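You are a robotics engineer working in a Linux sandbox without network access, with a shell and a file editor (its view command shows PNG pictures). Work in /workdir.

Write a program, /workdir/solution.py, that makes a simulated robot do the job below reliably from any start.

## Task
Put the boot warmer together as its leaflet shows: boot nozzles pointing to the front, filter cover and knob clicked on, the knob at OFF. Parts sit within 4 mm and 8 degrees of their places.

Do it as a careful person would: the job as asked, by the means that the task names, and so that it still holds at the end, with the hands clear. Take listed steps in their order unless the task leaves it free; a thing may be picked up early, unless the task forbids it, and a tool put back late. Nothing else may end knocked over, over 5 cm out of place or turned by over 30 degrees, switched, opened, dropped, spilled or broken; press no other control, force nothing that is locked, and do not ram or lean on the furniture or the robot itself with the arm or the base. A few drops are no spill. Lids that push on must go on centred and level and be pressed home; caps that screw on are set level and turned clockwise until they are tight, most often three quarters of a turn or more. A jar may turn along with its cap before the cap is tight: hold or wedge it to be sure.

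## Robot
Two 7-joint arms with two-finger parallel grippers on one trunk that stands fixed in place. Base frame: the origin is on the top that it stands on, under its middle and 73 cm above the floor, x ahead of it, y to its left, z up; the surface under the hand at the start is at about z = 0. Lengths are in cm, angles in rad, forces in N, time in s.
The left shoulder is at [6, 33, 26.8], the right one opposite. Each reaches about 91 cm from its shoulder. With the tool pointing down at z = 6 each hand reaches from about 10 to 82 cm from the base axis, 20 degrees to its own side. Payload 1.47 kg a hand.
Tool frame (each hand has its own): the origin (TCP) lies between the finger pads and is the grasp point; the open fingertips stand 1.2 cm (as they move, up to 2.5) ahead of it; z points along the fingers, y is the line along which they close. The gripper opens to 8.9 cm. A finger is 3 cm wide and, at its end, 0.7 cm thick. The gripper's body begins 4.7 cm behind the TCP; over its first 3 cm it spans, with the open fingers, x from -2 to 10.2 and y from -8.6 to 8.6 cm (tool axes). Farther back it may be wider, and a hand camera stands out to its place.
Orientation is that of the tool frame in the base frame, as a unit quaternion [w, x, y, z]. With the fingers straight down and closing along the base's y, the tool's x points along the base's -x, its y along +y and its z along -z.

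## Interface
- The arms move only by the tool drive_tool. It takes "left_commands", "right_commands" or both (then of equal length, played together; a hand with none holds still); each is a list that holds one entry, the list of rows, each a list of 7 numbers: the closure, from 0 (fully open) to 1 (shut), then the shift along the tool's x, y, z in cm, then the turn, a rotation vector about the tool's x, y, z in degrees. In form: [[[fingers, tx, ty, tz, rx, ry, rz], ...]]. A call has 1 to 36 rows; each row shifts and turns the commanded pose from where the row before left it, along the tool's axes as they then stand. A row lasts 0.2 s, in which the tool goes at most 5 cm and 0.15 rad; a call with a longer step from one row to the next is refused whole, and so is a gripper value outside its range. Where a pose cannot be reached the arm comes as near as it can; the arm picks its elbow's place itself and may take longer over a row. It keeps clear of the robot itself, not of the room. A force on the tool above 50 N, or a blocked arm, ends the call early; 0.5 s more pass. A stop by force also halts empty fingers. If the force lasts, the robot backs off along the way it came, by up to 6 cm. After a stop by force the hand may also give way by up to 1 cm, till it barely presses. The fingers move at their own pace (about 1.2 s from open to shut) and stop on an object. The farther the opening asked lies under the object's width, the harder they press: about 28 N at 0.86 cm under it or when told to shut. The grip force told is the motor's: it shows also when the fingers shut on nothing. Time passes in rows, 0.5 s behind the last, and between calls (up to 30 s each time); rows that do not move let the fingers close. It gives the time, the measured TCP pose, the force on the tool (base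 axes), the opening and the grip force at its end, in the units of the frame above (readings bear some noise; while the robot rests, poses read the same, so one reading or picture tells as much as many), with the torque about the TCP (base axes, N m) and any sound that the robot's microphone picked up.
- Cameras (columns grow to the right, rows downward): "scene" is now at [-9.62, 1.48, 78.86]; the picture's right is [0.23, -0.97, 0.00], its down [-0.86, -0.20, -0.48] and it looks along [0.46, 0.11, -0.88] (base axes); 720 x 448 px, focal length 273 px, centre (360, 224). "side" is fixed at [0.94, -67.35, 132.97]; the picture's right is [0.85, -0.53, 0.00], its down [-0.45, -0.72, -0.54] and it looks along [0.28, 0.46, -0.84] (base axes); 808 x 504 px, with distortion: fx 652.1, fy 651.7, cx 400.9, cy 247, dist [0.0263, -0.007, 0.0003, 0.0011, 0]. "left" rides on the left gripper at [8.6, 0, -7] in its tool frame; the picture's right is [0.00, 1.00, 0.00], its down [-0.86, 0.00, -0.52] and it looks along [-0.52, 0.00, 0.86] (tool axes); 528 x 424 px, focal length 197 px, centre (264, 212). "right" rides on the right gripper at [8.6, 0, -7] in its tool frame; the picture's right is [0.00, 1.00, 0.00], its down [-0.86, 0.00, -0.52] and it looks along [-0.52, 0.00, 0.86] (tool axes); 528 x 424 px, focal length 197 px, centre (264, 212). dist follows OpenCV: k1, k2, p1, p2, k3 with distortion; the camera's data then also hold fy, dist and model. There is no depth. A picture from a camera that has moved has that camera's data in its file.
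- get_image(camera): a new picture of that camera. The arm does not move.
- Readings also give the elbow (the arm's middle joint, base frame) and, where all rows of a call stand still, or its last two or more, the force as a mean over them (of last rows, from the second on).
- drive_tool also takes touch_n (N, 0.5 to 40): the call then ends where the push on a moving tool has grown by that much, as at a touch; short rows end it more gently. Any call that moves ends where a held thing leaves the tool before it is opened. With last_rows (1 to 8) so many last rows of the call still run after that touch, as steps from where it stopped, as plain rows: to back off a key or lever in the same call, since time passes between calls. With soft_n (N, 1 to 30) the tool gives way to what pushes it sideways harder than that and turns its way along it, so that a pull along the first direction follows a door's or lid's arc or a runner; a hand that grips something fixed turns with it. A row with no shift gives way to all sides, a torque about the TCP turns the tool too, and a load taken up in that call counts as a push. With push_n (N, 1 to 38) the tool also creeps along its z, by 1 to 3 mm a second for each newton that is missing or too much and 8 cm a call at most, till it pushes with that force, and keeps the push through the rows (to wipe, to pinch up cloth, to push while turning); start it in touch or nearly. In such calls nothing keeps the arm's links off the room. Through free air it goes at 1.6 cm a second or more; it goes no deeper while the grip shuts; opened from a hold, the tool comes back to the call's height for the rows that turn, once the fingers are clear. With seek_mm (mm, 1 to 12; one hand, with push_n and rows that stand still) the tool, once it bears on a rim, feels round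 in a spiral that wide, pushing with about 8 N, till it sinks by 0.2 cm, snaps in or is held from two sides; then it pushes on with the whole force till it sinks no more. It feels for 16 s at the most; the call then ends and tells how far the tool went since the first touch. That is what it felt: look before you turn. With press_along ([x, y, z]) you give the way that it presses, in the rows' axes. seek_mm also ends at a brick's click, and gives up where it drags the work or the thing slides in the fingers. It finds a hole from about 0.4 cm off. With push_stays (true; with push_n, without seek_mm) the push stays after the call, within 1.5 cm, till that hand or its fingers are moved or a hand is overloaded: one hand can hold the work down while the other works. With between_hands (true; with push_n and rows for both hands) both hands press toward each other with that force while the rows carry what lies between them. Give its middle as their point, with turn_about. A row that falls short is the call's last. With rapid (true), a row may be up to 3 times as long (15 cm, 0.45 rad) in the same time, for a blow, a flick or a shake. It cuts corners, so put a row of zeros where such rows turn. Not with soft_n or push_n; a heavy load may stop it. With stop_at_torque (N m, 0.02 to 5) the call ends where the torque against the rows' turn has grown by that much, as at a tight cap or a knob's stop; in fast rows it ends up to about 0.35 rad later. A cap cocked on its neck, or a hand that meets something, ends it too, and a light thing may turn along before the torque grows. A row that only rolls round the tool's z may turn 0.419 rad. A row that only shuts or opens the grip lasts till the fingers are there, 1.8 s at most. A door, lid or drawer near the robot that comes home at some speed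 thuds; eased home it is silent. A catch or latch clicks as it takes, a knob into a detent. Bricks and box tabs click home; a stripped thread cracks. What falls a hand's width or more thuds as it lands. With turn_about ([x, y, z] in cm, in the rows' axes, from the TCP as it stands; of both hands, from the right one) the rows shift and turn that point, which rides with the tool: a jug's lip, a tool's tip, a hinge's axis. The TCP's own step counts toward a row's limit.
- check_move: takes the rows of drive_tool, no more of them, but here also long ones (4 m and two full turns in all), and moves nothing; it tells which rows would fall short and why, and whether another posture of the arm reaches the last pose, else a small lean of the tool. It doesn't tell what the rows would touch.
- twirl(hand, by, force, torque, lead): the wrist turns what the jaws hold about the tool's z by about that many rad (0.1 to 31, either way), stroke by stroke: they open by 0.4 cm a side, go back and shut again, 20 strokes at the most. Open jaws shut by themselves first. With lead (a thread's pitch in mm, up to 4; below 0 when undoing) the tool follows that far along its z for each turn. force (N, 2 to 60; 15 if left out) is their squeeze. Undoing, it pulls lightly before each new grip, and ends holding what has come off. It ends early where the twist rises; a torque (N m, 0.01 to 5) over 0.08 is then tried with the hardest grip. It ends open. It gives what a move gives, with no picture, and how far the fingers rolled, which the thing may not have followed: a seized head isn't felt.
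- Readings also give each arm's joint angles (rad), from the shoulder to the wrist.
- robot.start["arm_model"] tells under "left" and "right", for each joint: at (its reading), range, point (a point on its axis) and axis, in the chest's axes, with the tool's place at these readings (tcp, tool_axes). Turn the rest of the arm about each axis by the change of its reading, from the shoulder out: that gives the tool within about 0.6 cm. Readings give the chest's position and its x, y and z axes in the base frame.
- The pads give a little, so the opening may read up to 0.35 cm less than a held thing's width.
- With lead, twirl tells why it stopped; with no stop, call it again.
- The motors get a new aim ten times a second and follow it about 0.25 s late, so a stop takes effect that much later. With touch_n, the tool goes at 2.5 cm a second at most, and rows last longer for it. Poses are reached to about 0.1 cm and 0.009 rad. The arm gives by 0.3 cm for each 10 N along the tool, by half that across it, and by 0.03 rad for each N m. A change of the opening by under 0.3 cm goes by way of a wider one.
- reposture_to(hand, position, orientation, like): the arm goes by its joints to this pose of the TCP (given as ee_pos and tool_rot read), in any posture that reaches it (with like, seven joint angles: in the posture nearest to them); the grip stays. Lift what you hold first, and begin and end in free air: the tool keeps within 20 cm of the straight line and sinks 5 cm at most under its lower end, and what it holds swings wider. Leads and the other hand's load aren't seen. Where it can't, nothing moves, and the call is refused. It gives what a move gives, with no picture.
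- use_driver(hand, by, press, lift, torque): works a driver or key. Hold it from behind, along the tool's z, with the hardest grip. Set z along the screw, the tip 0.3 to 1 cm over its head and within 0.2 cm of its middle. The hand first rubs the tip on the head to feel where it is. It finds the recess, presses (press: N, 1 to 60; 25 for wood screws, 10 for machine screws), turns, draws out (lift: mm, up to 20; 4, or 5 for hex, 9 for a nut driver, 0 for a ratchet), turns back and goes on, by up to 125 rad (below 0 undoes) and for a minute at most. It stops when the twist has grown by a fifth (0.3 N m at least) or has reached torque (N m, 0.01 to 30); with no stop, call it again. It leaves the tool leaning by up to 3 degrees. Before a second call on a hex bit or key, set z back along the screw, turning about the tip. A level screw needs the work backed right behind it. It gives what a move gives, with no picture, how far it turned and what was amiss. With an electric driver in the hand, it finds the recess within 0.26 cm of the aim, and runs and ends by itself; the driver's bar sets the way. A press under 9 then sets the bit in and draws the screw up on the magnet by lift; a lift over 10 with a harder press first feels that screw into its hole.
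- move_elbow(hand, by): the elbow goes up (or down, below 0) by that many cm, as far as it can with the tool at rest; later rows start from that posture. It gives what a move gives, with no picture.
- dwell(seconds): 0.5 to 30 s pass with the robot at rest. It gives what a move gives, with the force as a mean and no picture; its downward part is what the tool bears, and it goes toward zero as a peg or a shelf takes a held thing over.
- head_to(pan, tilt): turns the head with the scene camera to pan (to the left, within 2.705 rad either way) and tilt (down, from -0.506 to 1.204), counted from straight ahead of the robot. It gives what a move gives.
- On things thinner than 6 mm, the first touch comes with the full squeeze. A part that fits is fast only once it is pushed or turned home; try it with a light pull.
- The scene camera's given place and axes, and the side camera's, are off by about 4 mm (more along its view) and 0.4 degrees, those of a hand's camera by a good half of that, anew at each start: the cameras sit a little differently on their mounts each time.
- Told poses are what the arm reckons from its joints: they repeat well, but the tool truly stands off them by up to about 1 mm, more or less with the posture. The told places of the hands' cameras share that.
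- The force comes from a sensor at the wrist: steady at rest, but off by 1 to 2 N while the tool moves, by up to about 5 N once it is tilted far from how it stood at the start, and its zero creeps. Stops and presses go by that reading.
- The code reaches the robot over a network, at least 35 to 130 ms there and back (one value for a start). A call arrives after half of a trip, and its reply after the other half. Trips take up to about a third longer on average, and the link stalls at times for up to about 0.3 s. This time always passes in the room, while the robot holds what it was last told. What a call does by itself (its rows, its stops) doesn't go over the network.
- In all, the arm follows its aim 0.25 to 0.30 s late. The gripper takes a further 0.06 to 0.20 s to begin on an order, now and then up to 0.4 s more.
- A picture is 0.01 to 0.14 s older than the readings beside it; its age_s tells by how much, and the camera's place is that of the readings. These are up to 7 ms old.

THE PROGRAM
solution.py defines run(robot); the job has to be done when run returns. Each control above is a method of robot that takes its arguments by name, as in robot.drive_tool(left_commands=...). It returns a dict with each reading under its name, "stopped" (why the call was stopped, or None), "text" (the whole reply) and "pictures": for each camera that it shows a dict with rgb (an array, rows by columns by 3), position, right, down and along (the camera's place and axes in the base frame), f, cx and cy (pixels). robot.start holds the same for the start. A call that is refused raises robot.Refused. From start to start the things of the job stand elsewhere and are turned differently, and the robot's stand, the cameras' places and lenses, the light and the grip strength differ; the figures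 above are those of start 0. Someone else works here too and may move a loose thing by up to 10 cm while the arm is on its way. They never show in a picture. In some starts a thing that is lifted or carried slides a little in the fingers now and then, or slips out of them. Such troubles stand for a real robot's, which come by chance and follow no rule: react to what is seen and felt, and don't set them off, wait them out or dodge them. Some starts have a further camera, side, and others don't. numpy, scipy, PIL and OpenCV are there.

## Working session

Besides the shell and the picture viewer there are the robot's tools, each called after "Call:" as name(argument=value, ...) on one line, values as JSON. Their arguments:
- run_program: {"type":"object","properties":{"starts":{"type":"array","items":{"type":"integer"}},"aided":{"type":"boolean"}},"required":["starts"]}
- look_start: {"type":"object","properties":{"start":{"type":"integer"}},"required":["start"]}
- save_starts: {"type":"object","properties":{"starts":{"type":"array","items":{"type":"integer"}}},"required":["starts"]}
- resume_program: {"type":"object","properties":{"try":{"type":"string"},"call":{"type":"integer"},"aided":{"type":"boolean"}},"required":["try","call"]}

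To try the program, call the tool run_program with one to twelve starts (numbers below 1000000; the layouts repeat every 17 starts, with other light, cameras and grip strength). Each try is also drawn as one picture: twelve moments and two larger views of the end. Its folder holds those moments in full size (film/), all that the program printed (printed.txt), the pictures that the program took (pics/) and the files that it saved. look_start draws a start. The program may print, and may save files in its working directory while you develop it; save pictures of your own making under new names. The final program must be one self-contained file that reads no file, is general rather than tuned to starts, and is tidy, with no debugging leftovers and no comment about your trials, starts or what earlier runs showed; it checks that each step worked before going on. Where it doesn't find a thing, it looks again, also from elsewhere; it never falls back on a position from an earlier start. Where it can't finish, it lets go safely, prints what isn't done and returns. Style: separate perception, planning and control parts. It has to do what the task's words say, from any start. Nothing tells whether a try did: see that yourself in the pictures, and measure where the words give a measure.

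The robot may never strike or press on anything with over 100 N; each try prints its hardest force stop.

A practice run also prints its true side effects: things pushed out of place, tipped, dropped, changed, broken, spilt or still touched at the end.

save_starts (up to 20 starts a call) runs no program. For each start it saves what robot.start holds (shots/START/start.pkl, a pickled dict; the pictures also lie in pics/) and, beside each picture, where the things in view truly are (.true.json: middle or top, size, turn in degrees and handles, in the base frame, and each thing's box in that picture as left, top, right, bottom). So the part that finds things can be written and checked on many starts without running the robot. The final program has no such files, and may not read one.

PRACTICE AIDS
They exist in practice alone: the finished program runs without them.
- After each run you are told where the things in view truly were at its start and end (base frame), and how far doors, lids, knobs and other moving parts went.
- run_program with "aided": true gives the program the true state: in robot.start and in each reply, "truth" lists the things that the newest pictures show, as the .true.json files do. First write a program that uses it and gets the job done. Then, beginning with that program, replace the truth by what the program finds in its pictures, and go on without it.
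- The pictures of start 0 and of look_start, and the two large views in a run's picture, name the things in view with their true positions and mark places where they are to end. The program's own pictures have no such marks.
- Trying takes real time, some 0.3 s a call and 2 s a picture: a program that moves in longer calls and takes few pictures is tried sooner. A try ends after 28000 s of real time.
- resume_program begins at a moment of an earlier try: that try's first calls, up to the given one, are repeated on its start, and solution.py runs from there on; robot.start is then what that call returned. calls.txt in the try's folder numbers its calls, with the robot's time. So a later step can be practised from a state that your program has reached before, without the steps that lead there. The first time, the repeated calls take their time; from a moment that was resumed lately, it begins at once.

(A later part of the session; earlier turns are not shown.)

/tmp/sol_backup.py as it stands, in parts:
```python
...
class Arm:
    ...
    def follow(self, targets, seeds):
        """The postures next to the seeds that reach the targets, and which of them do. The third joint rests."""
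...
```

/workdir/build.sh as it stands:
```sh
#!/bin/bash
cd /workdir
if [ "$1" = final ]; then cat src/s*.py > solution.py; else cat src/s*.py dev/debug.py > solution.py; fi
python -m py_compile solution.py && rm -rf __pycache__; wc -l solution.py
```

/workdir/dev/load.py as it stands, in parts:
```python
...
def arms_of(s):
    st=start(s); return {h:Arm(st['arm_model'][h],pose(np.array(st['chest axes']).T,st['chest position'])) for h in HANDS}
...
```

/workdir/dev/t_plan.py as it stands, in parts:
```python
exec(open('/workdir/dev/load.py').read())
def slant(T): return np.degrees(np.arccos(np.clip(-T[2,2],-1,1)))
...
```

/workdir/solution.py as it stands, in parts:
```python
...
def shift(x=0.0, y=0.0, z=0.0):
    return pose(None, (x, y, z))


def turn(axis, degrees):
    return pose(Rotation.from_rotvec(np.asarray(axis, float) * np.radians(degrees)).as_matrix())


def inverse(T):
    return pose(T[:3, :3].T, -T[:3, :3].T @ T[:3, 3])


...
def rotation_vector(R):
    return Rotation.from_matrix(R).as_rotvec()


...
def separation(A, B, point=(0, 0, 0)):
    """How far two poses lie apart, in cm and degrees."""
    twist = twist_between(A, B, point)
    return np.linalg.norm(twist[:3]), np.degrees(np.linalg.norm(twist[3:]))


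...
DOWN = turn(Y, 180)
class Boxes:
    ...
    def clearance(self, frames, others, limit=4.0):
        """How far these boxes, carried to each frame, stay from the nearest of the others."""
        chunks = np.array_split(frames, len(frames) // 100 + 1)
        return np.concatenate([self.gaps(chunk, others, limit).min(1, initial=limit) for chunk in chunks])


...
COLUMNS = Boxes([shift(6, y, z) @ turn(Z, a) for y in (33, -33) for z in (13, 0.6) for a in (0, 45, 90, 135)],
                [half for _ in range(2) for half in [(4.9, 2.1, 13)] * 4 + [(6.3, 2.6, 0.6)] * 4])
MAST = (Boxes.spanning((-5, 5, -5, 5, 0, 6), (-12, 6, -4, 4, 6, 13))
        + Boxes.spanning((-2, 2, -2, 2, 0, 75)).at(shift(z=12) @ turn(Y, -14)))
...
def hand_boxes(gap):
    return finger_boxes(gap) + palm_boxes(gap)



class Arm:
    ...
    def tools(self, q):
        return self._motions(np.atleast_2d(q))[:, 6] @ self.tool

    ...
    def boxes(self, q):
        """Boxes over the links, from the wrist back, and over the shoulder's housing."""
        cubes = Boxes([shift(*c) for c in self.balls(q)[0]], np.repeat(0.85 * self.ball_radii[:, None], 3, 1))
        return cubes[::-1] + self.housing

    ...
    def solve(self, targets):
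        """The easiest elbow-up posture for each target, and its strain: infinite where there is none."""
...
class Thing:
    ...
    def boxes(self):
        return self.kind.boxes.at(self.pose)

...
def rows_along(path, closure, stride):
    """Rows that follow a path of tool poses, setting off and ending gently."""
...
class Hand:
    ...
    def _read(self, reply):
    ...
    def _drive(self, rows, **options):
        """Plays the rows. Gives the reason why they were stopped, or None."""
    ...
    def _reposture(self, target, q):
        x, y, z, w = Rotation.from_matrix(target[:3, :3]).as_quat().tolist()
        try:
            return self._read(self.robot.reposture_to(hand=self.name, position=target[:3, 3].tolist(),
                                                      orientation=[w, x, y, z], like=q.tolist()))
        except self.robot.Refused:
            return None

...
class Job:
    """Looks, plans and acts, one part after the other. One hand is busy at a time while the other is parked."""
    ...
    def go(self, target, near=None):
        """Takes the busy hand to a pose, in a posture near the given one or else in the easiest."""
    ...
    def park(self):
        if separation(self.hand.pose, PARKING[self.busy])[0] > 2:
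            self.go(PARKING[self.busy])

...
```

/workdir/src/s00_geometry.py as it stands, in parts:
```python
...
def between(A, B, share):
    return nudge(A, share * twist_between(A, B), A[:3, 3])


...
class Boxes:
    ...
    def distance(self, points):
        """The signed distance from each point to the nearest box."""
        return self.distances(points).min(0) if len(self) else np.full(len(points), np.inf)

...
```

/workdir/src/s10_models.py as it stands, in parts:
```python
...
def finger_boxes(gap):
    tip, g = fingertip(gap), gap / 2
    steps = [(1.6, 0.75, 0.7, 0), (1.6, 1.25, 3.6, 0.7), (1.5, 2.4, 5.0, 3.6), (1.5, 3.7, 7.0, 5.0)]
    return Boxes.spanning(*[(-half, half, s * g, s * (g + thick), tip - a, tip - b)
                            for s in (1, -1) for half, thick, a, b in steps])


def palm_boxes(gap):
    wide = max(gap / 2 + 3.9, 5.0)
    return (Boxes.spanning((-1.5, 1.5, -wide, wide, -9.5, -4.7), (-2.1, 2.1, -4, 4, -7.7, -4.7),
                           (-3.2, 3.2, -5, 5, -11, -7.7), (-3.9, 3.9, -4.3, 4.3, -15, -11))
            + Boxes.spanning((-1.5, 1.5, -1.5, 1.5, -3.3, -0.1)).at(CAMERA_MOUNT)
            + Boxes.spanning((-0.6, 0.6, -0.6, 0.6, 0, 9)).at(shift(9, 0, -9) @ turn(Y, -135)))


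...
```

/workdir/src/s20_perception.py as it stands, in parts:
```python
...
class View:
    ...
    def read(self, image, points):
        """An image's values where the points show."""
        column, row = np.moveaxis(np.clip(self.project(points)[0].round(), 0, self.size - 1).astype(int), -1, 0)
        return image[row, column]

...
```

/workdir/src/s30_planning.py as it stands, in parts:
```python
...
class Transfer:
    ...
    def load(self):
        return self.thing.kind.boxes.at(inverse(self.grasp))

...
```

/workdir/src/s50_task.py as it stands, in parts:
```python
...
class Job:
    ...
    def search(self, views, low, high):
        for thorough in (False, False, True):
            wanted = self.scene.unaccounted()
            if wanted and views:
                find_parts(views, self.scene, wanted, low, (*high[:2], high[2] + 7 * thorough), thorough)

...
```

View /tmp/m.png

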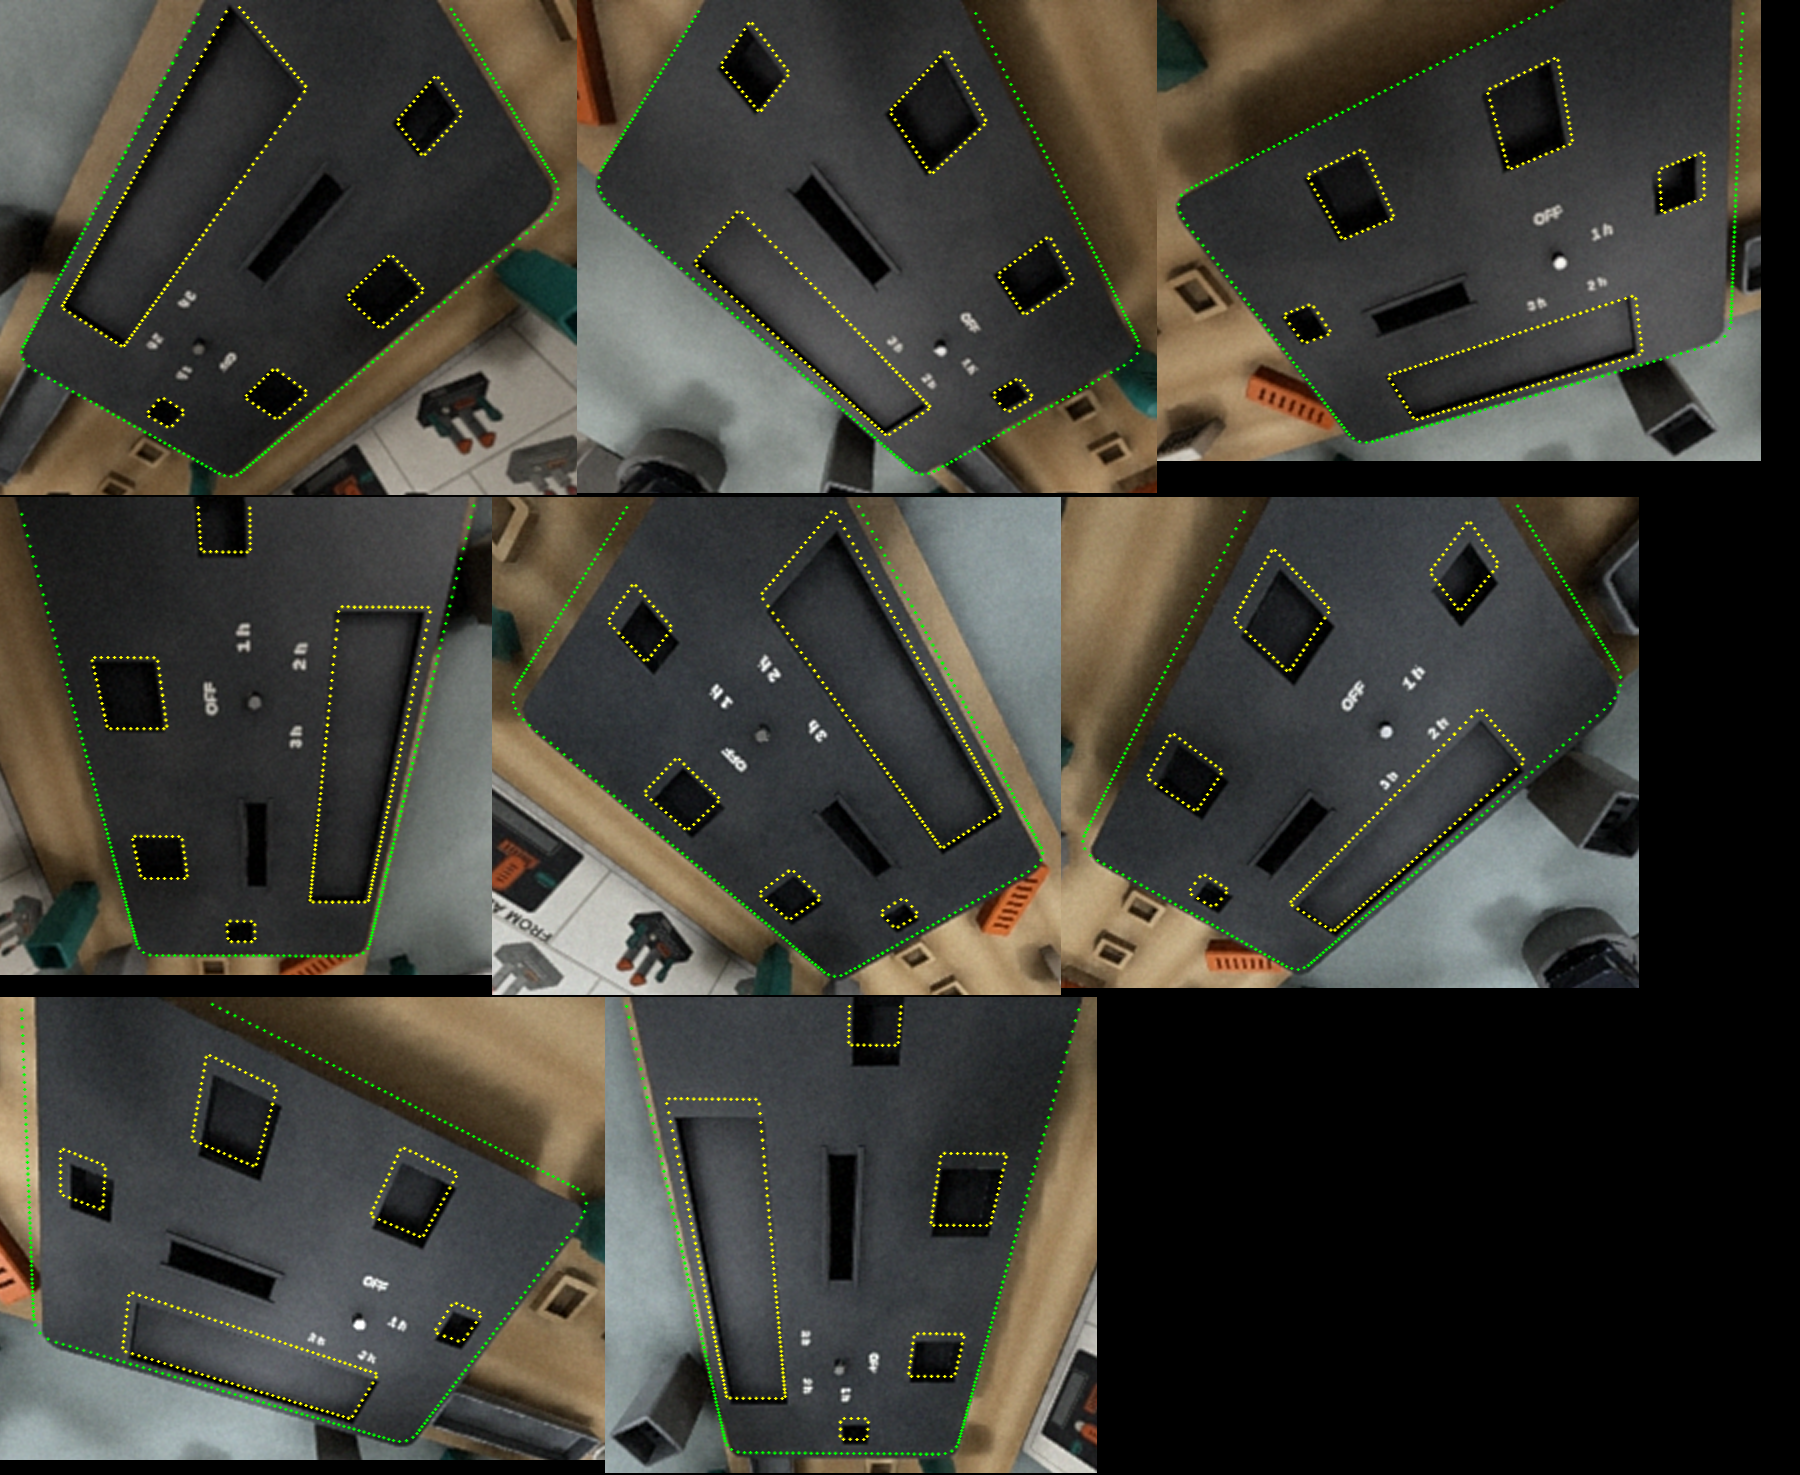

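```bash
cd /workdir; for s in 23 26; do echo == $s; n=$(grep -n "PLAN right upper boot tube" runs/012_start$s/log.txt | head -1 | cut -d: -f1); cut -c1-230 runs/012_start$s/log.txt | sed -n "$n,+38p" | grep -v "  base"; done
```

```text
== 23
PLAN right upper boot tube #196 3s: left boot tube [10.9 20.8  2.1] cost 4.2 w 4.2 slant 45/45 pt [0.4 0.  8.9] goal [45.4 -1.3 14.7] back False
INSPECT [10.87 20.8   2.1 ]
    repos r err 16.3 from [-0.42 -0.77 -0.48  2.08 -0.34  1.75  0.38] to [-1.24 -0.62 -0.03  2.1  -0.01  1.67 -0.04]
    repos l err 27.5 from [ 0.31 -1.19  0.79  2.66  0.43  1.75 -0.94] to [ 1.34 -0.79  0.03  2.7  -0.05  1.57 -0.2 ]
  polish boot tube v55,56,57 at [10.9 20.9  2.1] q 0.55 n 259 moved [0.07 0.17] err [-0.08  0.15 -0.  ] yaw -122/-78 tilt 90.0/90
PLAN right upper boot tube #205 4s: left boot tube [10.9 20.9  2.1] cost 4.2 w 4.2 slant 45/45 pt [0.4 0.  8.9] goal [45.4 -1.3 14.7] back False
  polish boot tube v58 at [11.8 21.   2.1] q 0.40 n 120 moved [0.92 1.41] err [ 0.83  0.27 -0.  ] yaw 169/-78 tilt 90.0/90
RECOVER #209 the boot tube isn't as it was [10.92 20.85  2.1 ]
INSPECT [10.92 20.85  2.1 ]
    repos l err 6.5 from [ 0.81 -0.86 -0.21  2.57  0.07  1.69  0.7 ] to [ 0.53 -0.83 -0.01  2.56  0.17  1.71  0.53]
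  polish boot tube v59,60,61 at [10.9 20.8  2.1] q 0.57 n 258 moved [0.01 0.04] err [-0.07  0.14 -0.  ] yaw -118/-78 tilt 90.0/90
PLAN right upper boot tube #216 2s: left boot tube [10.9 20.8  2.1] cost 4.2 w 4.2 slant 45/45 pt [0.4 0.  8.9] goal [45.4 -1.3 14.7] back False
    repos l err 7.5 from [ 1.72 -0.36  0.79  2.74 -0.13  1.35 -0.47] to [ 2.41 -0.25  0.07  2.73 -0.3   1.39 -0.29]
  polish boot tube v62 at [11.6 20.9  2.1] q 0.43 n 120 moved [0.71 0.38] err [0.63 0.22 0.  ] yaw -162/-78 tilt 90.0/90
  polish boot tube v62,63 at [11.2 20.8  2.1] q 0.48 n 276 moved [0.47 0.15] err [0.17 0.13 0.03] yaw -1/-78 tilt 89.9/90
    #224 t483 l touch_n=6 [ 5.94 19.65  4.51] F [ 0.   0.  -0.1] gap 5.56  
RECOVER #224 the fingers met something by the boot tube [11.17 20.83  2.13]
INSPECT [11.17 20.83  2.13]
    repos l err 10.3 from [ 1.83 -0.85 -0.37  2.68 -0.26  1.63  0.09] to [ 1.33 -0.79  0.03  2.7  -0.06  1.57 -0.22]
  polish boot tube v64,65,66 at [10.9 20.8  2.1] q 0.55 n 254 moved [0.23 0.26] err [-0.06  0.13 -0.  ] yaw -123/-78 tilt 90.0/90
  polish glove tube v64,65,66 at [21.5 33.2  6. ] q 0.52 n 250 moved [0.17 7.82] err [-0.05  0.24  0.  ] yaw 65/-26 tilt 0.1/0
PLAN right upper boot tube #232 2s: left boot tube [10.9 20.8  2.1] cost 4.2 w 4.2 slant 45/45 pt [0.4 0.  8.9] goal [45.4 -1.3 14.7] back False
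  polish boot tube v67 at [11.7 20.9  2.1] q 0.47 n 120 moved [0.77 0.14] err [0.71 0.2  0.  ] yaw 74/-78 tilt 90.0/90
  polish boot tube v67,68 at [11.2 20.8  2.1] q 0.46 n 276 moved [0.49 0.1 ] err [0.24 0.11 0.02] yaw 7/-78 tilt 89.9/90
    #239 t517 l touch_n=6 [ 5.94 19.7   4.53] F [-0.1  0.2  0.1] gap 5.56  
RECOVER #239 the fingers met something by the boot tube [11.24 20.81  2.12]
INSPECT [11.24 20.81  2.12]
    repos l err 6.4 from [ 0.81 -0.85 -0.2   2.56  0.07  1.69  0.69] to [ 0.54 -0.82 -0.02  2.55  0.16  1.71  0.52]
  polish boot tube v69,70,71 at [10.9 20.8  2.1] q 0.56 n 254 moved [0.31 0.23] err [-0.07  0.13 -0.  ] yaw -129/-78 tilt 90.0/90
PLAN right upper boot tube #247 2s: left boot tube [10.9 20.8  2.1] cost 4.2 w 4.2 slant 45/45 pt [0.4 0.  8.9] goal [45.4 -1.3 14.7] back False
    repos l err 7.2 from [ 1.71 -0.34  0.79  2.74 -0.14  1.35 -0.47] to [ 2.41 -0.25  0.07  2.73 -0.3   1.4  -0.29]
  polish boot tube v72 at [11.5 20.9  2.1] q 0.47 n 120 moved [0.61 0.06] err [0.53 0.18 0.  ] yaw -17/-78 tilt 90.0/90
  polish boot tube v72,73 at [11.2 20.8  2.1] q 0.48 n 275 moved [0.35 0.26] err [0.19 0.12 0.02] yaw -160/-78 tilt 90.0/90
    #255 t552 l touch_n=6 [ 5.96 19.65  4.33] F [-0.2  0.   0.5] gap 5.56  
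RECOVER #255 the fingers met something by the boot tube [11.19 20.82  2.12]
== 26
PLAN right upper boot tube #197 24s: DETOUR right boot tube [ 11.6 -24.1   2.1] cost 11.7 w 4.2 slant 45/45 pt [0.9 0.  5.4] goal [ 51.8 -45.2   2.1] back True
INSPECT [ 11.57 -24.1    2.08]
    repos r err 7.2 from [ 1.01 -0.81  0.25  2.52  0.04  1.72 -0.41] to [ 1.31 -0.78  0.03  2.52 -0.06  1.73 -0.24]
  polish boot tube v52,53,54 at [ 11.6 -24.1   2.1] q 0.61 n 247 moved [0.02 0.07] err [-0.02  0.08 -0.  ] yaw 119/-3 tilt 90.0/90
PLAN right upper boot tube #204 19s: DETOUR right boot tube [ 11.6 -24.1   2.1] cost 11.7 w 4.2 slant 45/45 pt [0.9 0.  5.4] goal [ 51.8 -45.2   2.1] back True
  polish boot tube v55 at [ 11.6 -24.1   2.1] q 0.66 n 111 moved [0.04 0.19] err [-0.02  0.12 -0.01] yaw 76/-3 tilt 90.0/90
  polish boot tube v55,56 at [ 11.6 -24.1   2.1] q 0.68 n 251 moved [0.03 0.09] err [-0.01  0.11 -0.04] yaw 10/-3 tilt 89.9/90
    #210 t469 r touch_n=6 [ 14.57 -24.3    6.02] F [-0.5 -0.3 -0.1] gap 5.55  
RECOVER #210 the fingers met something by the boot tube [ 11.59 -24.09   2.06]
INSPECT [ 11.59 -24.09   2.06]
  polish boot tube v57,58,59 at [ 11.6 -24.1   2.1] q 0.63 n 247 moved [0.06 0.31] err [-0.03  0.06 -0.  ] yaw 119/-3 tilt 90.0/90
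PLAN right upper boot tube #217 24s: DETOUR right boot tube [ 11.6 -24.1   2.1] cost 11.7 w 4.2 slant 45/45 pt [0.9 0.  5.4] goal [ 51.8 -45.2   2.1] back True
  polish boot tube v60 at [ 11.6 -24.1   2.1] q 0.64 n 110 moved [0.08 0.27] err [-0.05  0.14 -0.01] yaw 36/-3 tilt 90.0/90
  polish boot tube v60,61 at [ 11.6 -24.1   2.1] q 0.68 n 252 moved [0.04 0.12] err [-0.01  0.14 -0.04] yaw 10/-3 tilt 90.0/90
    #223 t508 r touch_n=6 [ 14.49 -24.17   5.86] F [-0.2 -0.6 -0.3] gap 5.55  
RECOVER #223 the fingers met something by the boot tube [ 11.59 -24.06   2.06]
INSPECT [ 11.59 -24.06   2.06]
  polish boot tube v62,63,64 at [ 11.5 -24.1   2.1] q 0.61 n 246 moved [0.08 0.33] err [-0.06  0.08 -0.  ] yaw 107/-3 tilt 90.0/90
PLAN right upper boot tube #230 23s: DETOUR left boot tube [ 11.5 -24.1   2.1] cost 9.4 w 4.2 slant 30/30 pt [0.  0.  3.8] goal [ 17.6 -17.6   2.1] back False
    repos r err 25.1 from [-0.04 -0.93 -0.62  2.05 -0.51  1.88  0.61] to [-1.24 -0.62 -0.03  2.09 -0.02  1.67 -0.04]
    repos l err 13.0 from [ 0.59  0.88  0.87  1.4  -0.14  1.28  1.3 ] to [1.15 0.69 0.02 1.37 0.46 1.35 0.94]
  polish boot tube v65 at [ 11.5 -24.1   2.1] q 0.59 n 103 moved [0.03 0.23] err [-0.08  0.09 -0.  ] yaw 43/-3 tilt 90.0/90
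  polish boot tube v65,66 at [ 11.5 -24.1   2.1] q 0.64 n 227 moved [0.01 0.1 ] err [-0.09  0.1  -0.01] yaw -14/-3 tilt 89.9/90
    #239 t556 l touch_n=6 [ 14.   -24.23   3.56] F [ 0.2 -1.3 -1.4] gap 5.55  
  grip gap 4.14 F [ 0.2 -1.2 -1. ]
    repos l err 12.6 from [1.19 0.5  0.09 1.46 0.2  1.64 0.46] to [1.24 0.65 0.03 1.6  0.23 1.37 0.39]
  held boot tube v67 q 0.70 n 130 in tool [-0.06  0.03 -0.07] [ 0.5 -0.6 -0.4] err [-0.14  0.07  0.05] yaw -80/-45 tilt 89.3/90
    #246 t569 l touch_n=4 [ 15.56 -15.58   4.47] F [ 0.1 -1.2 -1.7] gap 4.14  
    #247 t570 l touch_n=3 [ 15.58 -15.57   3.66] F [ 0.  -1.1 -1.7] gap 4.14  TOUCH
  polish boot tube v68 at [ 13.8 -13.8   2.1] q 0.57 n 103 moved [0.05 0.97] err [-0.05  0.16 -0.  ] yaw -32/-46 tilt 90.0/90
PLAN right upper boot tube #250 35s: left boot tube [ 13.8 -13.8   2.1] cost 5.5 w 4.2 slant 15/75 pt [0.  0.  8.4] goal [40.9  6.9 14.6] back False
INSPECT [ 13.85 -13.84   2.1 ]
    repos l err 25.5 from [-0.03 -0.95 -0.61  2.04 -0.52  1.91  0.63] to [-1.24 -0.62 -0.02  2.1  -0.02  1.67 -0.04]
    repos r err 15.3 from [ 0.7  -1.15  0.42  2.83  0.31  1.36 -2.31] to [ 1.25 -1.04 -0.    2.84 -0.1   1.31 -1.87]
    repos r err 6.5 from [ 0.66 -0.51  0.42  2.48  0.18  1.48 -0.1 ] to [ 1.1  -0.47  0.04  2.49  0.04  1.46  0.07]
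```

```bash
cd /workdir; n=$(grep -n "PLAN air filter" runs/012_start24/log.txt | head -1 | cut -d: -f1); cut -c1-230 runs/012_start24/log.txt | sed -n "$n,+42p" | grep -v "repos"
```

```text
PLAN air filter #52 51s: left air filter [27.4 36.5  3.7] cost 5.2 w 6.6 slant 15/15 pt [-1.   0.   4.9] goal [33.9  6.2  4.8] back False
  polish air filter v20 at [27.4 36.5  3.7] q 0.80 n 179 moved [0.03 1.25] err [ 0.03 -0.01 -0.  ] yaw -1/0 tilt 0.0/0
  polish air filter v20,21 at [27.4 36.5  3.7] q 0.82 n 490 moved [0.01 0.88] err [ 0.03 -0.02  0.  ] yaw 0/0 tilt 0.0/0
    #58 t136 l touch_n=6 [26.78 36.47  7.41] F [ 0.1 -0.7  0.4] gap 8.0  
  grip gap 6.6 F [-0.7 -0.8  3.2]
  held air filter v22 q 0.82 n 401 in tool [ 0.01 -0.07  0.  ] [0.3 0.3 0. ] err [ 0.06 -0.1   0.14] yaw -0/0 tilt 0.7/1
  base v22 q 0.86 n 488 at [34.43  1.95  1.28] -0.09 [[34.4, 2.0, 5.3]]
  insert: home [33.28  6.1  11.02]
    #64 t147 l touch_n=5 [33.29  6.27 15.48] F [ 0.2 -1.2  0.2] gap 6.6  
    #65 t151 l touch_n=5 [33.23  6.1  11.41] F [ 0.1 -0.1  0.8] gap 6.6  TOUCH
    #66 t152 l touch_n=10 [33.24  6.13 11.43] F [-0.4  0.8  1.7] gap 6.6  TOUCH
    #67 t170 l push_n=10 seek_mm=4 [32.56  6.16 11.38] F [ 0.3 -1.5  8.6] gap 6.6 [-0.69, 0.06, -0.02] 
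    #68 t171 l touch_n=10 [32.59  6.12 11.36] F [-0.1 -0.7  1.2] gap 6.6  TOUCH
  inserted True
  base v23 q 0.21 n 691 at [34.35  2.04  1.29] 0.43 [[33.8, 2.0, 5.3]]
  standing air filter v23 q 0.06 n 90 moved [-0.06 -0.01  0.  ] [-0.3 -0.1 -0.5] err [ 0.68 -0.06  0.03] yaw -1/2 tilt 0.3/0
  misfit air filter inf
  base v24,25,26 q 0.22 n 1415 at [34.27  1.98  1.28] 0.61 [[33.8, 2.0, 5.3]]
  standing air filter v24,25,26 q 0.18 n 162 moved [ 0.05  0.01 -0.04] [0.2 0.1 0.3] err [ 0.79 -0.05 -0.02] yaw 0/2 tilt 0.2/0
  misfit air filter inf
RECOVER #77 the air filter isn't in its place [33.93  6.15  7.33]
INSPECT [33.93  6.15  7.33]
  base v27,28,29 q 0.22 n 1420 at [34.26  1.96  1.27] 0.70 [[33.8, 2.0, 5.3]]
  polish glove paddle v27,28,29 at [48.5  7.6  5.9] q 0.71 n 366 moved [0.08 0.11] err [-0.01 -0.06 -0.06] yaw 81/261 tilt 0.0/0
PLAN air filter #83 0s: left air filter [33.9  6.1  7.3] cost 1.4 w 1.4 slant 0/0 pt [0.  0.  4.6] goal [33.9  6.1  4.8] back False
  polish air filter v30 at [33.1  6.  10.7] q 0.44 n 61 moved [3.47 2.41] err [-0.06 -0.17  3.4 ] yaw 2/2 tilt 0.0/0
RECOVER #86 the air filter isn't as it was [33.93  6.15  7.33]
INSPECT [33.93  6.15  7.33]
  base v31,32,33 q 0.22 n 1419 at [34.29  1.96  1.26] 0.72 [[33.8, 2.0, 5.3]]
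  polish glove paddle v31,32,33 at [48.5  7.6  5.9] q 0.71 n 370 moved [0.01 0.08] err [-0.01 -0.07 -0.07] yaw 81/261 tilt 0.0/0
PLAN air filter #92 0s: left air filter [33.9  6.1  7.3] cost 1.4 w 1.4 slant 0/0 pt [0.  0.  4.6] goal [33.9  6.1  4.8] back False
  polish air filter v34 at [33.1  6.  10.7] q 0.39 n 61 moved [3.47 2.74] err [-0.07 -0.18  3.4 ] yaw 3/2 tilt 0.0/0
RECOVER #95 the air filter isn't as it was [33.93  6.15  7.33]
INSPECT [33.93  6.15  7.33]
  base v35,36,37 q 0.21 n 1413 at [34.26  1.96  1.28] 0.58 [[33.8, 2.0, 5.3]]
  polish glove paddle v35,36,37 at [48.5  7.6  5.9] q 0.70 n 357 moved [0.01 0.3 ] err [-0.01 -0.07 -0.06] yaw 81/261 tilt 0.0/0
PLAN air filter #101 0s: left air filter [33.9  6.1  7.3] cost 1.4 w 1.4 slant 0/0 pt [0.  0.  4.6] goal [33.9  6.1  4.8] back False
  polish air filter v38 at [33.1  6.2 10.7] q 0.41 n 62 moved [3.47 2.79] err [-0.1   0.01  3.4 ] yaw 3/2 tilt 0.0/0
RECOVER #104 the air filter isn't as it was [33.93  6.15  7.33]
INSPECT [33.93  6.15  7.33]
  base v39,40,41 q 0.21 n 1416 at [34.26  1.96  1.28] 0.47 [[33.8, 2.0, 5.3]]
  polish glove paddle v39,40,41 at [48.5  7.6  5.9] q 0.70 n 375 moved [0.02 0.53] err [-0.   -0.06 -0.08] yaw 81/261 tilt 0.0/0
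PLAN air filter #110 1s: left air filter [33.9  6.1  7.3] cost 1.4 w 1.4 slant 0/0 pt [0.  0.  4.6] goal [33.9  6.1  4.8] back False
```

```bash
cd /workdir; cat > dev/probe1.py <<'E'

def run(robot):
    import pickle,time
    np.set_printoptions(precision=2,suppress=True,linewidth=200)
    job=Job(robot); L,R=job.hands['left'],job.hands['right']
    job.busy='right'; job.park(); job.busy='left'
    job.go(shift(28,5,42)@DOWN)
    def row(A,B,c):
        s=inverse(A)@B; return [c,*s[:3,3].tolist(),*np.degrees(rotation_vector(s[:3,:3])).tolist()]
    rng=np.random.default_rng(0); out=[]
    own=COLUMNS+MAST+L.arm.housing+R.arm.boxes(R.joints)
    hb=hand_boxes(5.6); t0=time.time()
    while len(out)<420 and time.time()-t0<420:
        T=shift(rng.uniform(2,30),rng.uniform(-48,52),rng.uniform(2,22))@turn(Z,rng.uniform(0,360))@turn(Y,rng.choice([0,0,15,30,45,60]))@DOWN@turn(Z,rng.uniform(0,360))
        c=hb.clearance(T[None],own,9)[0]
        if not 0<c<7: continue
        back=T@shift(z=-8); up=shift(z=max(0,42-back[2,3]))@back
        q,s=L.arm.solve(T[None])
        if not np.isfinite(s[0]) or hb.clearance(np.array([back]),own,9)[0]<0.5: continue
        path=[L.pose,up,back,T]
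        rows=[row(A,B,0.37) for A,B in zip(path,path[1:])]
        try: r=robot.check_move(left_commands=[rows])
        except robot.Refused as e: r=dict(text='REFUSED '+str(e))
        out.append(dict(T=T,q=q[0],c=c,path=path,reply={k:v for k,v in r.items() if k not in('truth','pictures')}))
        if len(out)<4: print(round(c,1),{k:v for k,v in r.items() if k not in('truth','pictures')})
    pickle.dump(dict(out=out,R=R.joints,L=L.joints),open('probe.pkl','wb')); print(len(out),time.time()-t0)
    # null space drift in drive_tool
    log=[]
    a=L.joints.copy(); b=job.planner.parked['left']
    for q0,q1 in ((a,b),(b,L.arm.solve((shift(40,-15,35)@DOWN)[None])[0][0])):
        L._reposture(L.arm.tools(q0)[0],q0)
        qs=np.linspace(q0,q1,25); tools=L.arm.tools(qs); log.append(L.joints)
        for k in range(2,25,2):
            L._drive(rows_along([L.pose,*tools[k-1:k+1]],L.closure,4.0)); log.append(L.joints)
    pickle.dump(log,open('drift.pkl','wb'))
    c=L.arm.solve((shift(40,-15,35)@DOWN)[None])[0][0]
    L._reposture(L.arm.tools(c)[0],c)
    for n in (1,2,4):
        for q0,q1 in ((c,b),(b,c)):
            ts=[]
            for q in np.linspace(q0,q1,n+1)[1:]:
                T=L.arm.tools(q)[0]; x,y,z,w=Rotation.from_matrix(T[:3,:3]).as_quat().tolist()
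                try:
                    r=robot.reposture_to(hand='left',position=T[:3,3].tolist(),orientation=[w,x,y,z],like=q.tolist()); L._read(r)
                    ts.append((round(r['time'],1),np.round(separation(L.pose,T),2).tolist(),round(float(np.abs(L.joints-q).max()),2)))
                except robot.Refused as e: ts.append(str(e))
            print(n,np.round(q1-q0,2),ts)
    print(r['text'][:300])
E
cat src/s*.py dev/probe1.py > solution.py
```

```text
(no output)
```

Call:
run_program(starts=[5], aided=true)

```text
start 5: the program ran to its end; ended at 142 s after 464 calls; force stops 0; side effects: none; picture: runs/013_start5/film.png
truly, at the start (base frame, cm): boot tube middle [50.1, 32.0, 6.6], turned 72.0 degrees; boot tube middle [48.7, -20.4, 6.6], turned 29.0 degrees; boot tube middle [49.5, 2.9, 6.6], turned -157.0 degrees; boot tube middle [57.0, -34.1, 5.4], turned -93.0 degrees; boot nozzle middle [38.0, 31.0, 4.7], turned -90.0 degrees; glove tube middle [17.5, 9.8, 4.8], turned 59.0 degrees; glove paddle middle [19.3, 2.6, 4.8], turned -52.0 degrees; boot nozzle middle [38.0, -47.0, 4.7], turned -90.0 degrees; glove tube middle [16.7, -24.9, 4.8], turned -146.0 degrees; glove paddle middle [18.2, -44.7, 4.8], turned 89.0 degrees; air filter middle [29.0, 24.7, 3.7], turned -136.0 degrees; drip trough middle [25.3, -34.1, 2.4], turned -171.0 degrees; filter cover middle [28.6, 12.7, 2.3], turned 114.0 degrees; timer knob middle [26.7, -49.2, 2.2], turned -65.0 degrees; boot warmer base middle [34.4, -8.0, 5.3], turned -90.0 degrees; boot warmer board middle [37.9, -8.0, 1.4], turned -90.0 degrees
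truly, at the end (base frame, cm): boot tube middle [50.1, 32.0, 6.6], turned 72.0 degrees; boot tube middle [48.7, -20.4, 6.6], turned 29.0 degrees; boot tube middle [49.5, 2.9, 6.6], turned -157.0 degrees; boot tube middle [57.0, -34.1, 5.4], turned -93.0 degrees; boot nozzle middle [38.0, 31.0, 4.7], turned -90.0 degrees; glove tube middle [17.5, 9.8, 4.8], turned 59.0 degrees; glove paddle middle [19.3, 2.6, 4.8], turned -52.0 degrees; boot nozzle middle [38.0, -47.0, 4.7], turned -90.0 degrees; glove tube middle [16.7, -24.9, 4.8], turned -146.0 degrees; glove paddle middle [18.2, -44.7, 4.8], turned 89.0 degrees; air filter middle [29.0, 24.7, 3.7], turned -136.0 degrees; drip trough middle [25.3, -34.1, 2.4], turned -171.0 degrees; filter cover middle [28.6, 12.7, 2.3], turned 114.0 degrees; timer knob middle [26.7, -49.2, 2.2], turned -65.0 degrees; boot warmer base middle [34.4, -8.0, 5.3], turned -90.0 degrees; boot warmer board middle [37.9, -8.0, 1.4], turned -90.0 degrees
2.9 {'stopped': None, 'text': 'every row is in reach', 'every row is in reach': ''}
2.2 {'stopped': None, 'text': 'left hand would fall short: row 2, 3 (row 2: the arm would meet the other arm; short by 22.1 cm and 0.0 rad; no clear posture reaches the last pose from here; it does with the tool turned by [-0.209, 0.157, 0.0] rad about the base axes)', 'left hand would fall short': 'row 2, 3 (row 2: the arm would meet the other arm; short by 22.1 cm and 0.0 rad; no clear posture reaches the last pose from here; it does with the tool turned by [-0.209, 0.157, 0.0] rad about the base axes)'}
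4.2 {'stopped': None, 'text': 'left hand would fall short: row 1, 2, 3 (row 1: joint 1, 7 at its end (1 is at the shoulder); short by 2.9 cm and 0.75 rad; another posture of the arm reaches the last pose)', 'left hand would fall short': 'row 1, 2, 3 (row 1: joint 1, 7 at its end (1 is at the shoulder); short by 2.9 cm and 0.75 rad; another posture of the arm reaches the last pose)'}
420 314.796767950058
1 [-2.24 -1.06  0.    0.99 -0.    0.07  2.13] [(111.8, [0.08, 0.42], 0.05)]
1 [ 2.24  1.06  0.   -0.99  0.   -0.07 -2.13] [(115.3, [0.06, 0.28], 0.03)]
2 [-2.24 -1.06  0.    0.99 -0.    0.07  2.13] [(118.2, [0.13, 0.16], 0.02), (121.1, [0.05, 0.37], 0.04)]
2 [ 2.24  1.06  0.   -0.99  0.   -0.07 -2.13] [(124.0, [0.12, 0.12], 0.01), (126.9, [0.16, 0.16], 0.04)]
4 [-2.24 -1.06  0.    0.99 -0.    0.07  2.13] [(129.2, [0.15, 0.27], 0.01), (130.9, [0.03, 0.27], 0.0), (133.1, [0.11, 0.12], 0.02), (135.4, [0.05, 0.12], 0.04)]
4 [ 2.24  1.06  0.   -0.99  0.   -0.07 -2.13] [(137.8, [0.13, 0.13], 0.01), (139.4, [0.03, 0.16], 0.01), (140.9, [0.16, 0.43], 0.03), (142.4, [0.17, 0.43], 0.03)]
time: 142.4
left_ee_pos: [39.83, -15.0, 34.97]
left_tool_rot: [0.002, 0.003, 1.0, 0.001]
left_wrist_force: [-0.3, -0.3, -0.6]
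left_wrist_torque: [0.04, -0.04, 0.01]
left_finger_gap: 8.88
left_gripper_force: 0.1
left_joint angles: [0.979, 0.431, -0.031, 1.121, 0.01, 1.59, -2.196]
left_elbow: [15.61,
```

```bash
cd /workdir; ./build.sh; cat > /tmp/a.py <<'E'
exec(open('/workdir/dev/load.py').read())
import re
d=pickle.load(open('runs/013_start5/probe.pkl','rb')); arms=arms_of(5); L,R=arms['left'],arms['right']
print(L.low,L.high)
print(L.points,L.axes, L.zero)
C=Counter(); rows=[]
for o in d['out']:
    t=o['reply']['text']; m=re.search(r'\(row (\d): (.*?); short by ([\d.]+) cm and ([\d.]+) rad; (.*)\)$',t)
    key=(re.sub(r'joint [\d, ]+','joint N ',m[2]),m[5][:30]) if m else t[:60]
    C[key]+=1
for k,v in C.most_common(): print(v,k)
log=np.array(pickle.load(open('runs/013_start5/drift.pkl','rb'))); print(log)
E
python /tmp/a.py | cut -c1-300
```

```text
2385 solution.py
[-3.05 -2.02 -3.05 -0.05 -3.05 -1.66 -3.05] [3.05 2.06 3.05 3.16 3.05 3.11 3.05]
[[ 5.99 33.   26.8 ]
 [ 5.99 33.   26.8 ]
 [-0.42 39.8  54.57]
 [ 3.6  36.85 56.22]
 [31.47 15.92 60.47]
 [31.47 15.92 60.47]
 [37.49 11.28 50.77]] [[ 0.    0.   -1.  ]
 [ 0.73  0.69  0.  ]
 [ 0.22 -0.23 -0.95]
 [ 0.6   0.79 -0.05]
 [-0.79  0.61  0.1 ]
 [ 0.61  0.79  0.  ]
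 [ 0.    0.    1.  ]] [ 0.82 -0.32 -0.17  1.99 -0.06  1.47 -2.48]
232 every row is in reach
70 ('joint N at its end (1 is at the shoulder)', 'another posture of the arm rea')
42 ('the arm would meet the other arm', 'another posture of the arm rea')
24 ("the arm would meet the robot's body", 'another posture of the arm rea')
18 ('the arm is stretched', 'another posture of the arm rea')
14 ('the arm would meet the other arm', 'no clear posture reaches the l')
11 ('the arm is stretched', 'no clear posture reaches the l')
5 ('joint N at its end (1 is at the shoulder)', 'no clear posture reaches the l')
4 ("the arm would meet the robot's body", 'no clear posture reaches the l')
[[ 0.9  -0.36  0.01  1.85  0.    1.66 -2.24]
 [ 0.79 -0.38 -0.05  1.87 -0.02  1.66 -2.04]
 [ 0.68 -0.41 -0.1   1.89 -0.04  1.66 -1.83]
 [ 0.56 -0.43 -0.15  1.91 -0.06  1.66 -1.62]
 [ 0.45 -0.46 -0.19  1.93 -0.09  1.66 -1.42]
 [ 0.33 -0.49 -0.23  1.95 -0.11  1.67 -1.2 ]
 [ 0.21 -0.51 -0.27  1.96 -0.14  1.68 -0.99]
 [ 0.09 -0.55 -0.3   1.99 -0.15  1.68 -0.79]
 [-0.04 -0.58 -0.33  2.01 -0.18  1.68 -0.58]
 [-0.17 -0.61 -0.35  2.03 -0.2   1.7  -0.35]
 [-0.3  -0.64 -0.38  2.05 -0.22  1.7  -0.14]
 [-0.44 -0.68 -0.4   2.06 -0.24  1.71  0.07]
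 [-0.58 -0.72 -0.41  2.09 -0.27  1.72  0.28]
 [-1.23 -0.62 -0.03  2.09 -0.02  1.67 -0.04]
 [-1.09 -0.53 -0.    2.01 -0.    1.67 -0.24]
 [-0.99 -0.45  0.06  1.93  0.03  1.66 -0.45]
 [-0.87 -0.36  0.11  1.85  0.04  1.65 -0.63]
 [-0.76 -0.27  0.17  1.76  0.05  1.64 -0.81]
 [-0.64 -0.18  0.26  1.68  0.04  1.64 -0.99]
 [-0.53 -0.1   0.34  1.61  0.03  1.63 -1.15]
 [-0.41 -0.01  0.44  1.52  0.    1.62 -1.3 ]
 [-0.29  0.09  0.54  1.44 -0.04  1.62 -1.45]
 [-0.2   0.22  0.71  1.35 -0.14  1.63 -1.56]
 [-0.01  0.35  0.79  1.26 -0.24  1.64 -1.68]
 [ 0.19  0.46  0.86  1.18 -0.35  1.65 -1.81]
 [ 0.4   0.56  0.9   1.11 -0.44  1.65 -1.96]]
```

```bash
cd /workdir; cat > /tmp/a.py <<'E'
exec(open('/workdir/dev/load.py').read())
import re
d=pickle.load(open('runs/013_start5/probe.pkl','rb')); arms=arms_of(5); L,R=arms['left'],arms['right']
obs=dict(ocol=COLUMNS[:8],ohou=L.housing,mast=MAST,xcol=COLUMNS[8:],xhou=R.housing)
def dist(T,q):
    fb,pb=finger_boxes(5.6),palm_boxes(5.6)
    out={}
    balls=L.balls(q)[0]
    for n,o in obs.items():
        out[n]=(fb.clearance(T[None],o,20)[0],pb[:4].clearance(T[None],o,20)[0],pb[4:].clearance(T[None],o,20)[0],(o.distance(balls[4:])-L.ball_radii[4:]).min())
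    return out
ok=[];bad=[]
for o in d['out']:
    t=o['reply']['text']; m=re.search(r'\(row (\d): (.*?); short by ([\d.]+) cm and ([\d.]+) rad; (.*)\)$',t)
    if not m: ok.append(dist(o['T'],o['q'])); continue
    if 'meet' not in m[2]: continue
    r=int(m[1]); A,B=o['path'][r-1:r+1]
    if r==1: continue
    s=float(m[3]); T=between(B,A,min(s/separation(A,B)[0],1)); q,_=L.follow(T[None],o['q'])
    D=dist(T,q[0]); n=min(D,key=lambda n:min(D[n])); bad.append((m[2][19:30],n,np.round(D[n],1).tolist(),r,s,m[4],m[5][:8],T[:3,3].round(0).tolist(),round(np.degrees(np.arccos(-T[2,2])))))
for b in sorted(bad): print(*b)
for n in obs: print(n,[np.sort([D[n][k] for D in ok])[:6].round(1).tolist() for k in range(4)])
E
python /tmp/a.py | cut -c1-300
```

```text
/tmp/a.py:20: RuntimeWarning: invalid value encountered in arccos
  D=dist(T,q[0]); n=min(D,key=lambda n:min(D[n])); bad.append((m[2][19:30],n,np.round(D[n],1).tolist(),r,s,m[4],m[5][:8],T[:3,3].round(0).tolist(),round(np.degrees(np.arccos(-T[2,2])))))
Traceback (most recent call last):
  File "/tmp/a.py", line 20, in <module>
    D=dist(T,q[0]); n=min(D,key=lambda n:min(D[n])); bad.append((m[2][19:30],n,np.round(D[n],1).tolist(),r,s,m[4],m[5][:8],T[:3,3].round(0).tolist(),round(np.degrees(np.arccos(-T[2,2])))))
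                                                                                                                                                     ~~~~~^^^^^^^^^^^^^^^^^^^^^^^^^^^^^^^^
ValueError: cannot convert float NaN to integer
```

```bash
cd /workdir; sed -i 's/np.arccos(-T\[2,2\])/np.arccos(min(1,-T[2,2]))/' /tmp/a.py; python /tmp/a.py | cut -c1-300
```

```text
the other a mast [20.0, 13.6, 9.1, 4.6] 2 19.0 0.0 another  [19.0, -4.0, 41.0] 45
the other a mast [20.0, 19.1, 19.2, 2.9] 2 20.0 0.0 another  [24.0, -23.0, 34.0] 60
the other a xhou [1.6, 1.7, 9.3, 12.1] 2 11.1 0.0 no clear [24.0, -30.0, 31.0] 15
the other a xhou [4.8, 7.7, 4.1, 13.8] 3 2.9 0.0 no clear [17.0, -20.0, 19.0] 45
the other a xhou [4.9, 4.7, 9.9, 12.8] 2 16.4 0.0 another  [24.0, -21.0, 28.0] 0
the other a xhou [5.1, 12.0, 14.6, 21.7] 2 22.9 0.0 no clear [19.0, -21.0, 41.0] 0
the other a xhou [5.3, 5.9, 8.3, 14.9] 2 3.0 0.0 no clear [19.0, -17.0, 30.0] 45
the other a xhou [5.3, 12.0, 14.7, 22.0] 2 22.1 0.0 no clear [17.0, -18.0, 41.0] 0
the other a xhou [5.5, 5.3, 10.2, 12.0] 2 5.4 0.0 another  [22.0, -17.0, 26.0] 0
the other a xhou [5.5, 5.4, 5.7, 13.2] 2 8.0 0.0 another  [26.0, -22.0, 32.0] 15
the other a xhou [5.5, 9.4, 14.2, 20.3] 2 22.5 0.0 another  [18.0, -16.0, 38.0] 0
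the other a xhou [5.9, 5.8, 3.1, 12.0] 2 14.2 0.0 another  [20.0, -17.0, 28.0] 0
the other a xhou [6.2, 8.0, 15.0, 18.6] 2 26.6 0.0 another  [16.0, -14.0, 37.0] 15
the other a xhou [6.7, 6.5, 12.1, 16.9] 2 5.8 0.0 another  [16.0, -12.0, 32.0] 0
the other a xhou [7.0, 12.2, 19.6, 23.2] 2 18.0 0.0 another  [13.0, -13.0, 41.0] 0
the other a xhou [8.0, 9.0, 4.1, 15.3] 2 17.2 0.0 another  [23.0, -21.0, 28.0] 15
the other a xhou [9.0, 10.7, 6.1, 14.9] 2 25.2 0.0 another  [24.0, -33.0, 42.0] 60
the other a xhou [9.6, 9.9, 6.4, 17.2] 2 19.9 0.0 no clear [26.0, -23.0, 39.0] 30
the other a xhou [10.2, 12.5, 14.1, 25.0] 2 20.5 0.0 another  [20.0, -12.0, 41.0] 0
the other a xhou [10.9, 8.6, 4.6, 15.3] 2 0.4 0.0 no clear [26.0, -22.0, 30.0] 0
the other a xhou [10.9, 14.0, 15.3, 26.0] 2 11.1 0.0 another  [13.0, -8.0, 40.0] 15
the other a xhou [12.1, 9.8, 4.9, 15.5] 2 11.0 0.0 another  [25.0, -19.0, 30.0] 0
the other a xhou [12.4, 12.4, 13.0, 23.9] 2 19.7 0.0 another  [16.0, -9.0, 39.0] 15
the other a xhou [12.6, 10.3, 6.1, 16.8] 2 10.4 0.0 another  [20.0, -14.0, 32.0] 0
the other a xhou [12.8, 11.2, 6.0, 16.1] 2 16.0 0.0 another  [25.0, -18.0, 38.0] 60
the robot's mast [12.0, 4.5, 2.0, -2.5] 2 4.7 0.0 another  [12.0, 12.0, 23.0] 45
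the robot's ocol [1.9, 7.0, 14.4, 12.9] 3 0.4 0.0 no clear [16.0, 30.0, 10.0] 60
the robot's ohou [-1.2, 2.6, 3.5, 10.6] 2 23.5 0.0 no clear [6.0, 45.0, 32.0] 60
the robot's ohou [-0.2, 3.6, 11.5, 13.8] 2 17.8 0.0 no clear [11.0, 46.0, 35.0] 60
the robot's ohou [2.2, 2.6, 9.6, 13.4] 2 2.5 0.0 another  [9.0, 51.0, 31.0] 0
the robot's ohou [2.2, 4.0, 11.5, 14.1] 2 9.3 0.0 another  [6.0, 50.0, 33.0] 0
the robot's ohou [2.7, 6.0, 14.1, 15.1] 2 11.8 0.0 another  [13.0, 46.0, 35.0] 30
the robot's ohou [2.9, 2.8, 11.5, 8.3] 3 5.8 0.0 another  [23.0, 39.0, 25.0] 45
the robot's ohou [3.1, 3.6, 13.0, 12.8] 2 12.7 0.0 another  [11.0, 49.0, 32.0] 30
the robot's ohou [3.6, 1.9, 12.1, 9.4] 2 3.6 0.0 another  [21.0, 44.0, 31.0] 30
the robot's ohou [3.6, 3.0, 12.5, 11.4] 2 1.0 0.0 another  [11.0, 47.0, 31.0] 0
the robot's ohou [3.7, 3.6, 12.5, 11.9] 2 3.9 0.0 another  [21.0, 44.0, 29.0] 0
the robot's ohou [4.1, 5.9, 15.9, 14.3] 2 16.2 0.0 another  [5.0, 51.0, 28.0] 30
the robot's ohou [4.6, 4.7, 7.0, 11.6] 2 10.7 0.0 another  [14.0, 51.0, 26.0] 45
the robot's ohou [5.0, 4.7, 12.7, 10.2] 2 0.5 0.0 another  [27.0, 36.0, 28.0] 15
the robot's ohou [5.6, 6.2, 15.6, 15.4] 2 21.3 0.0 another  [12.0, 53.0, 30.0] 60
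the robot's ohou [5.9, 6.5, 16.3, 12.8] 2 3.5 0.0 another  [20.0, 45.0, 27.0] 60
the robot's ohou [6.6, 3.8, 10.2, 2.5] 3 3.6 0.0 no clear [18.0, 28.0, 9.0] 60
the robot's ohou [7.1, 9.1, 19.1, 14.1] 3 6.9 0.0 another  [18.0, 49.0, 25.0] 45
the robot's ohou [7.8, 7.4, 16.2, 13.0] 2 1.9 0.0 another  [23.0, 48.0, 27.0] 30
ocol [[1.7, 2.1, 2.2, 2.2, 2.3, 2.8], [3.2, 3.2, 3.9, 4.1, 4.1, 4.1], [2.5, 2.9, 3.4, 4.2, 4.6, 4.7], [2.8, 3.3, 3.4, 4.1, 4.1, 4.1]]
ohou [[0.2, 0.4, 0.9, 1.0, 1.4, 1.6], [0.4, 0.5, 0.5, 0.7, 1.2, 1.2], [0.2, 0.7, 0.8, 1.2, 1.2, 1.4], [-3.6, -3.4, -3.3, -3.1, -3.0, -3.0]]
mast [[0.4, 0.4, 0.5, 0.7, 0.7, 0.8], [0.3, 0.4, 0.4, 0.4, 0.7, 0.9], [0.2, 0.2, 0.8, 0.9, 1.0, 1.3], [-1.5, -0.0, 0.4, 1.2, 1.8, 2.1]]
xcol [[5.3, 6.2, 6.6, 6.7, 7.1, 7.4], [9.4, 9.8, 9.9, 10.0, 10.1, 10.7], [6.5, 8.8, 8.9, 9.1, 10.3, 11.0], [11.6, 12.4, 14.4, 14.7, 15.7, 15.7]]
xhou [[2.4, 3.2, 4.6, 5.0, 5.6, 6.2], [4.8, 5.5, 5.8, 5.9, 6.1, 6.5], [2.2, 4.8, 5.4, 5.6, 6.6, 6.8], [6.8, 7.4, 9.0, 9.5, 9.6, 9.6]]
```

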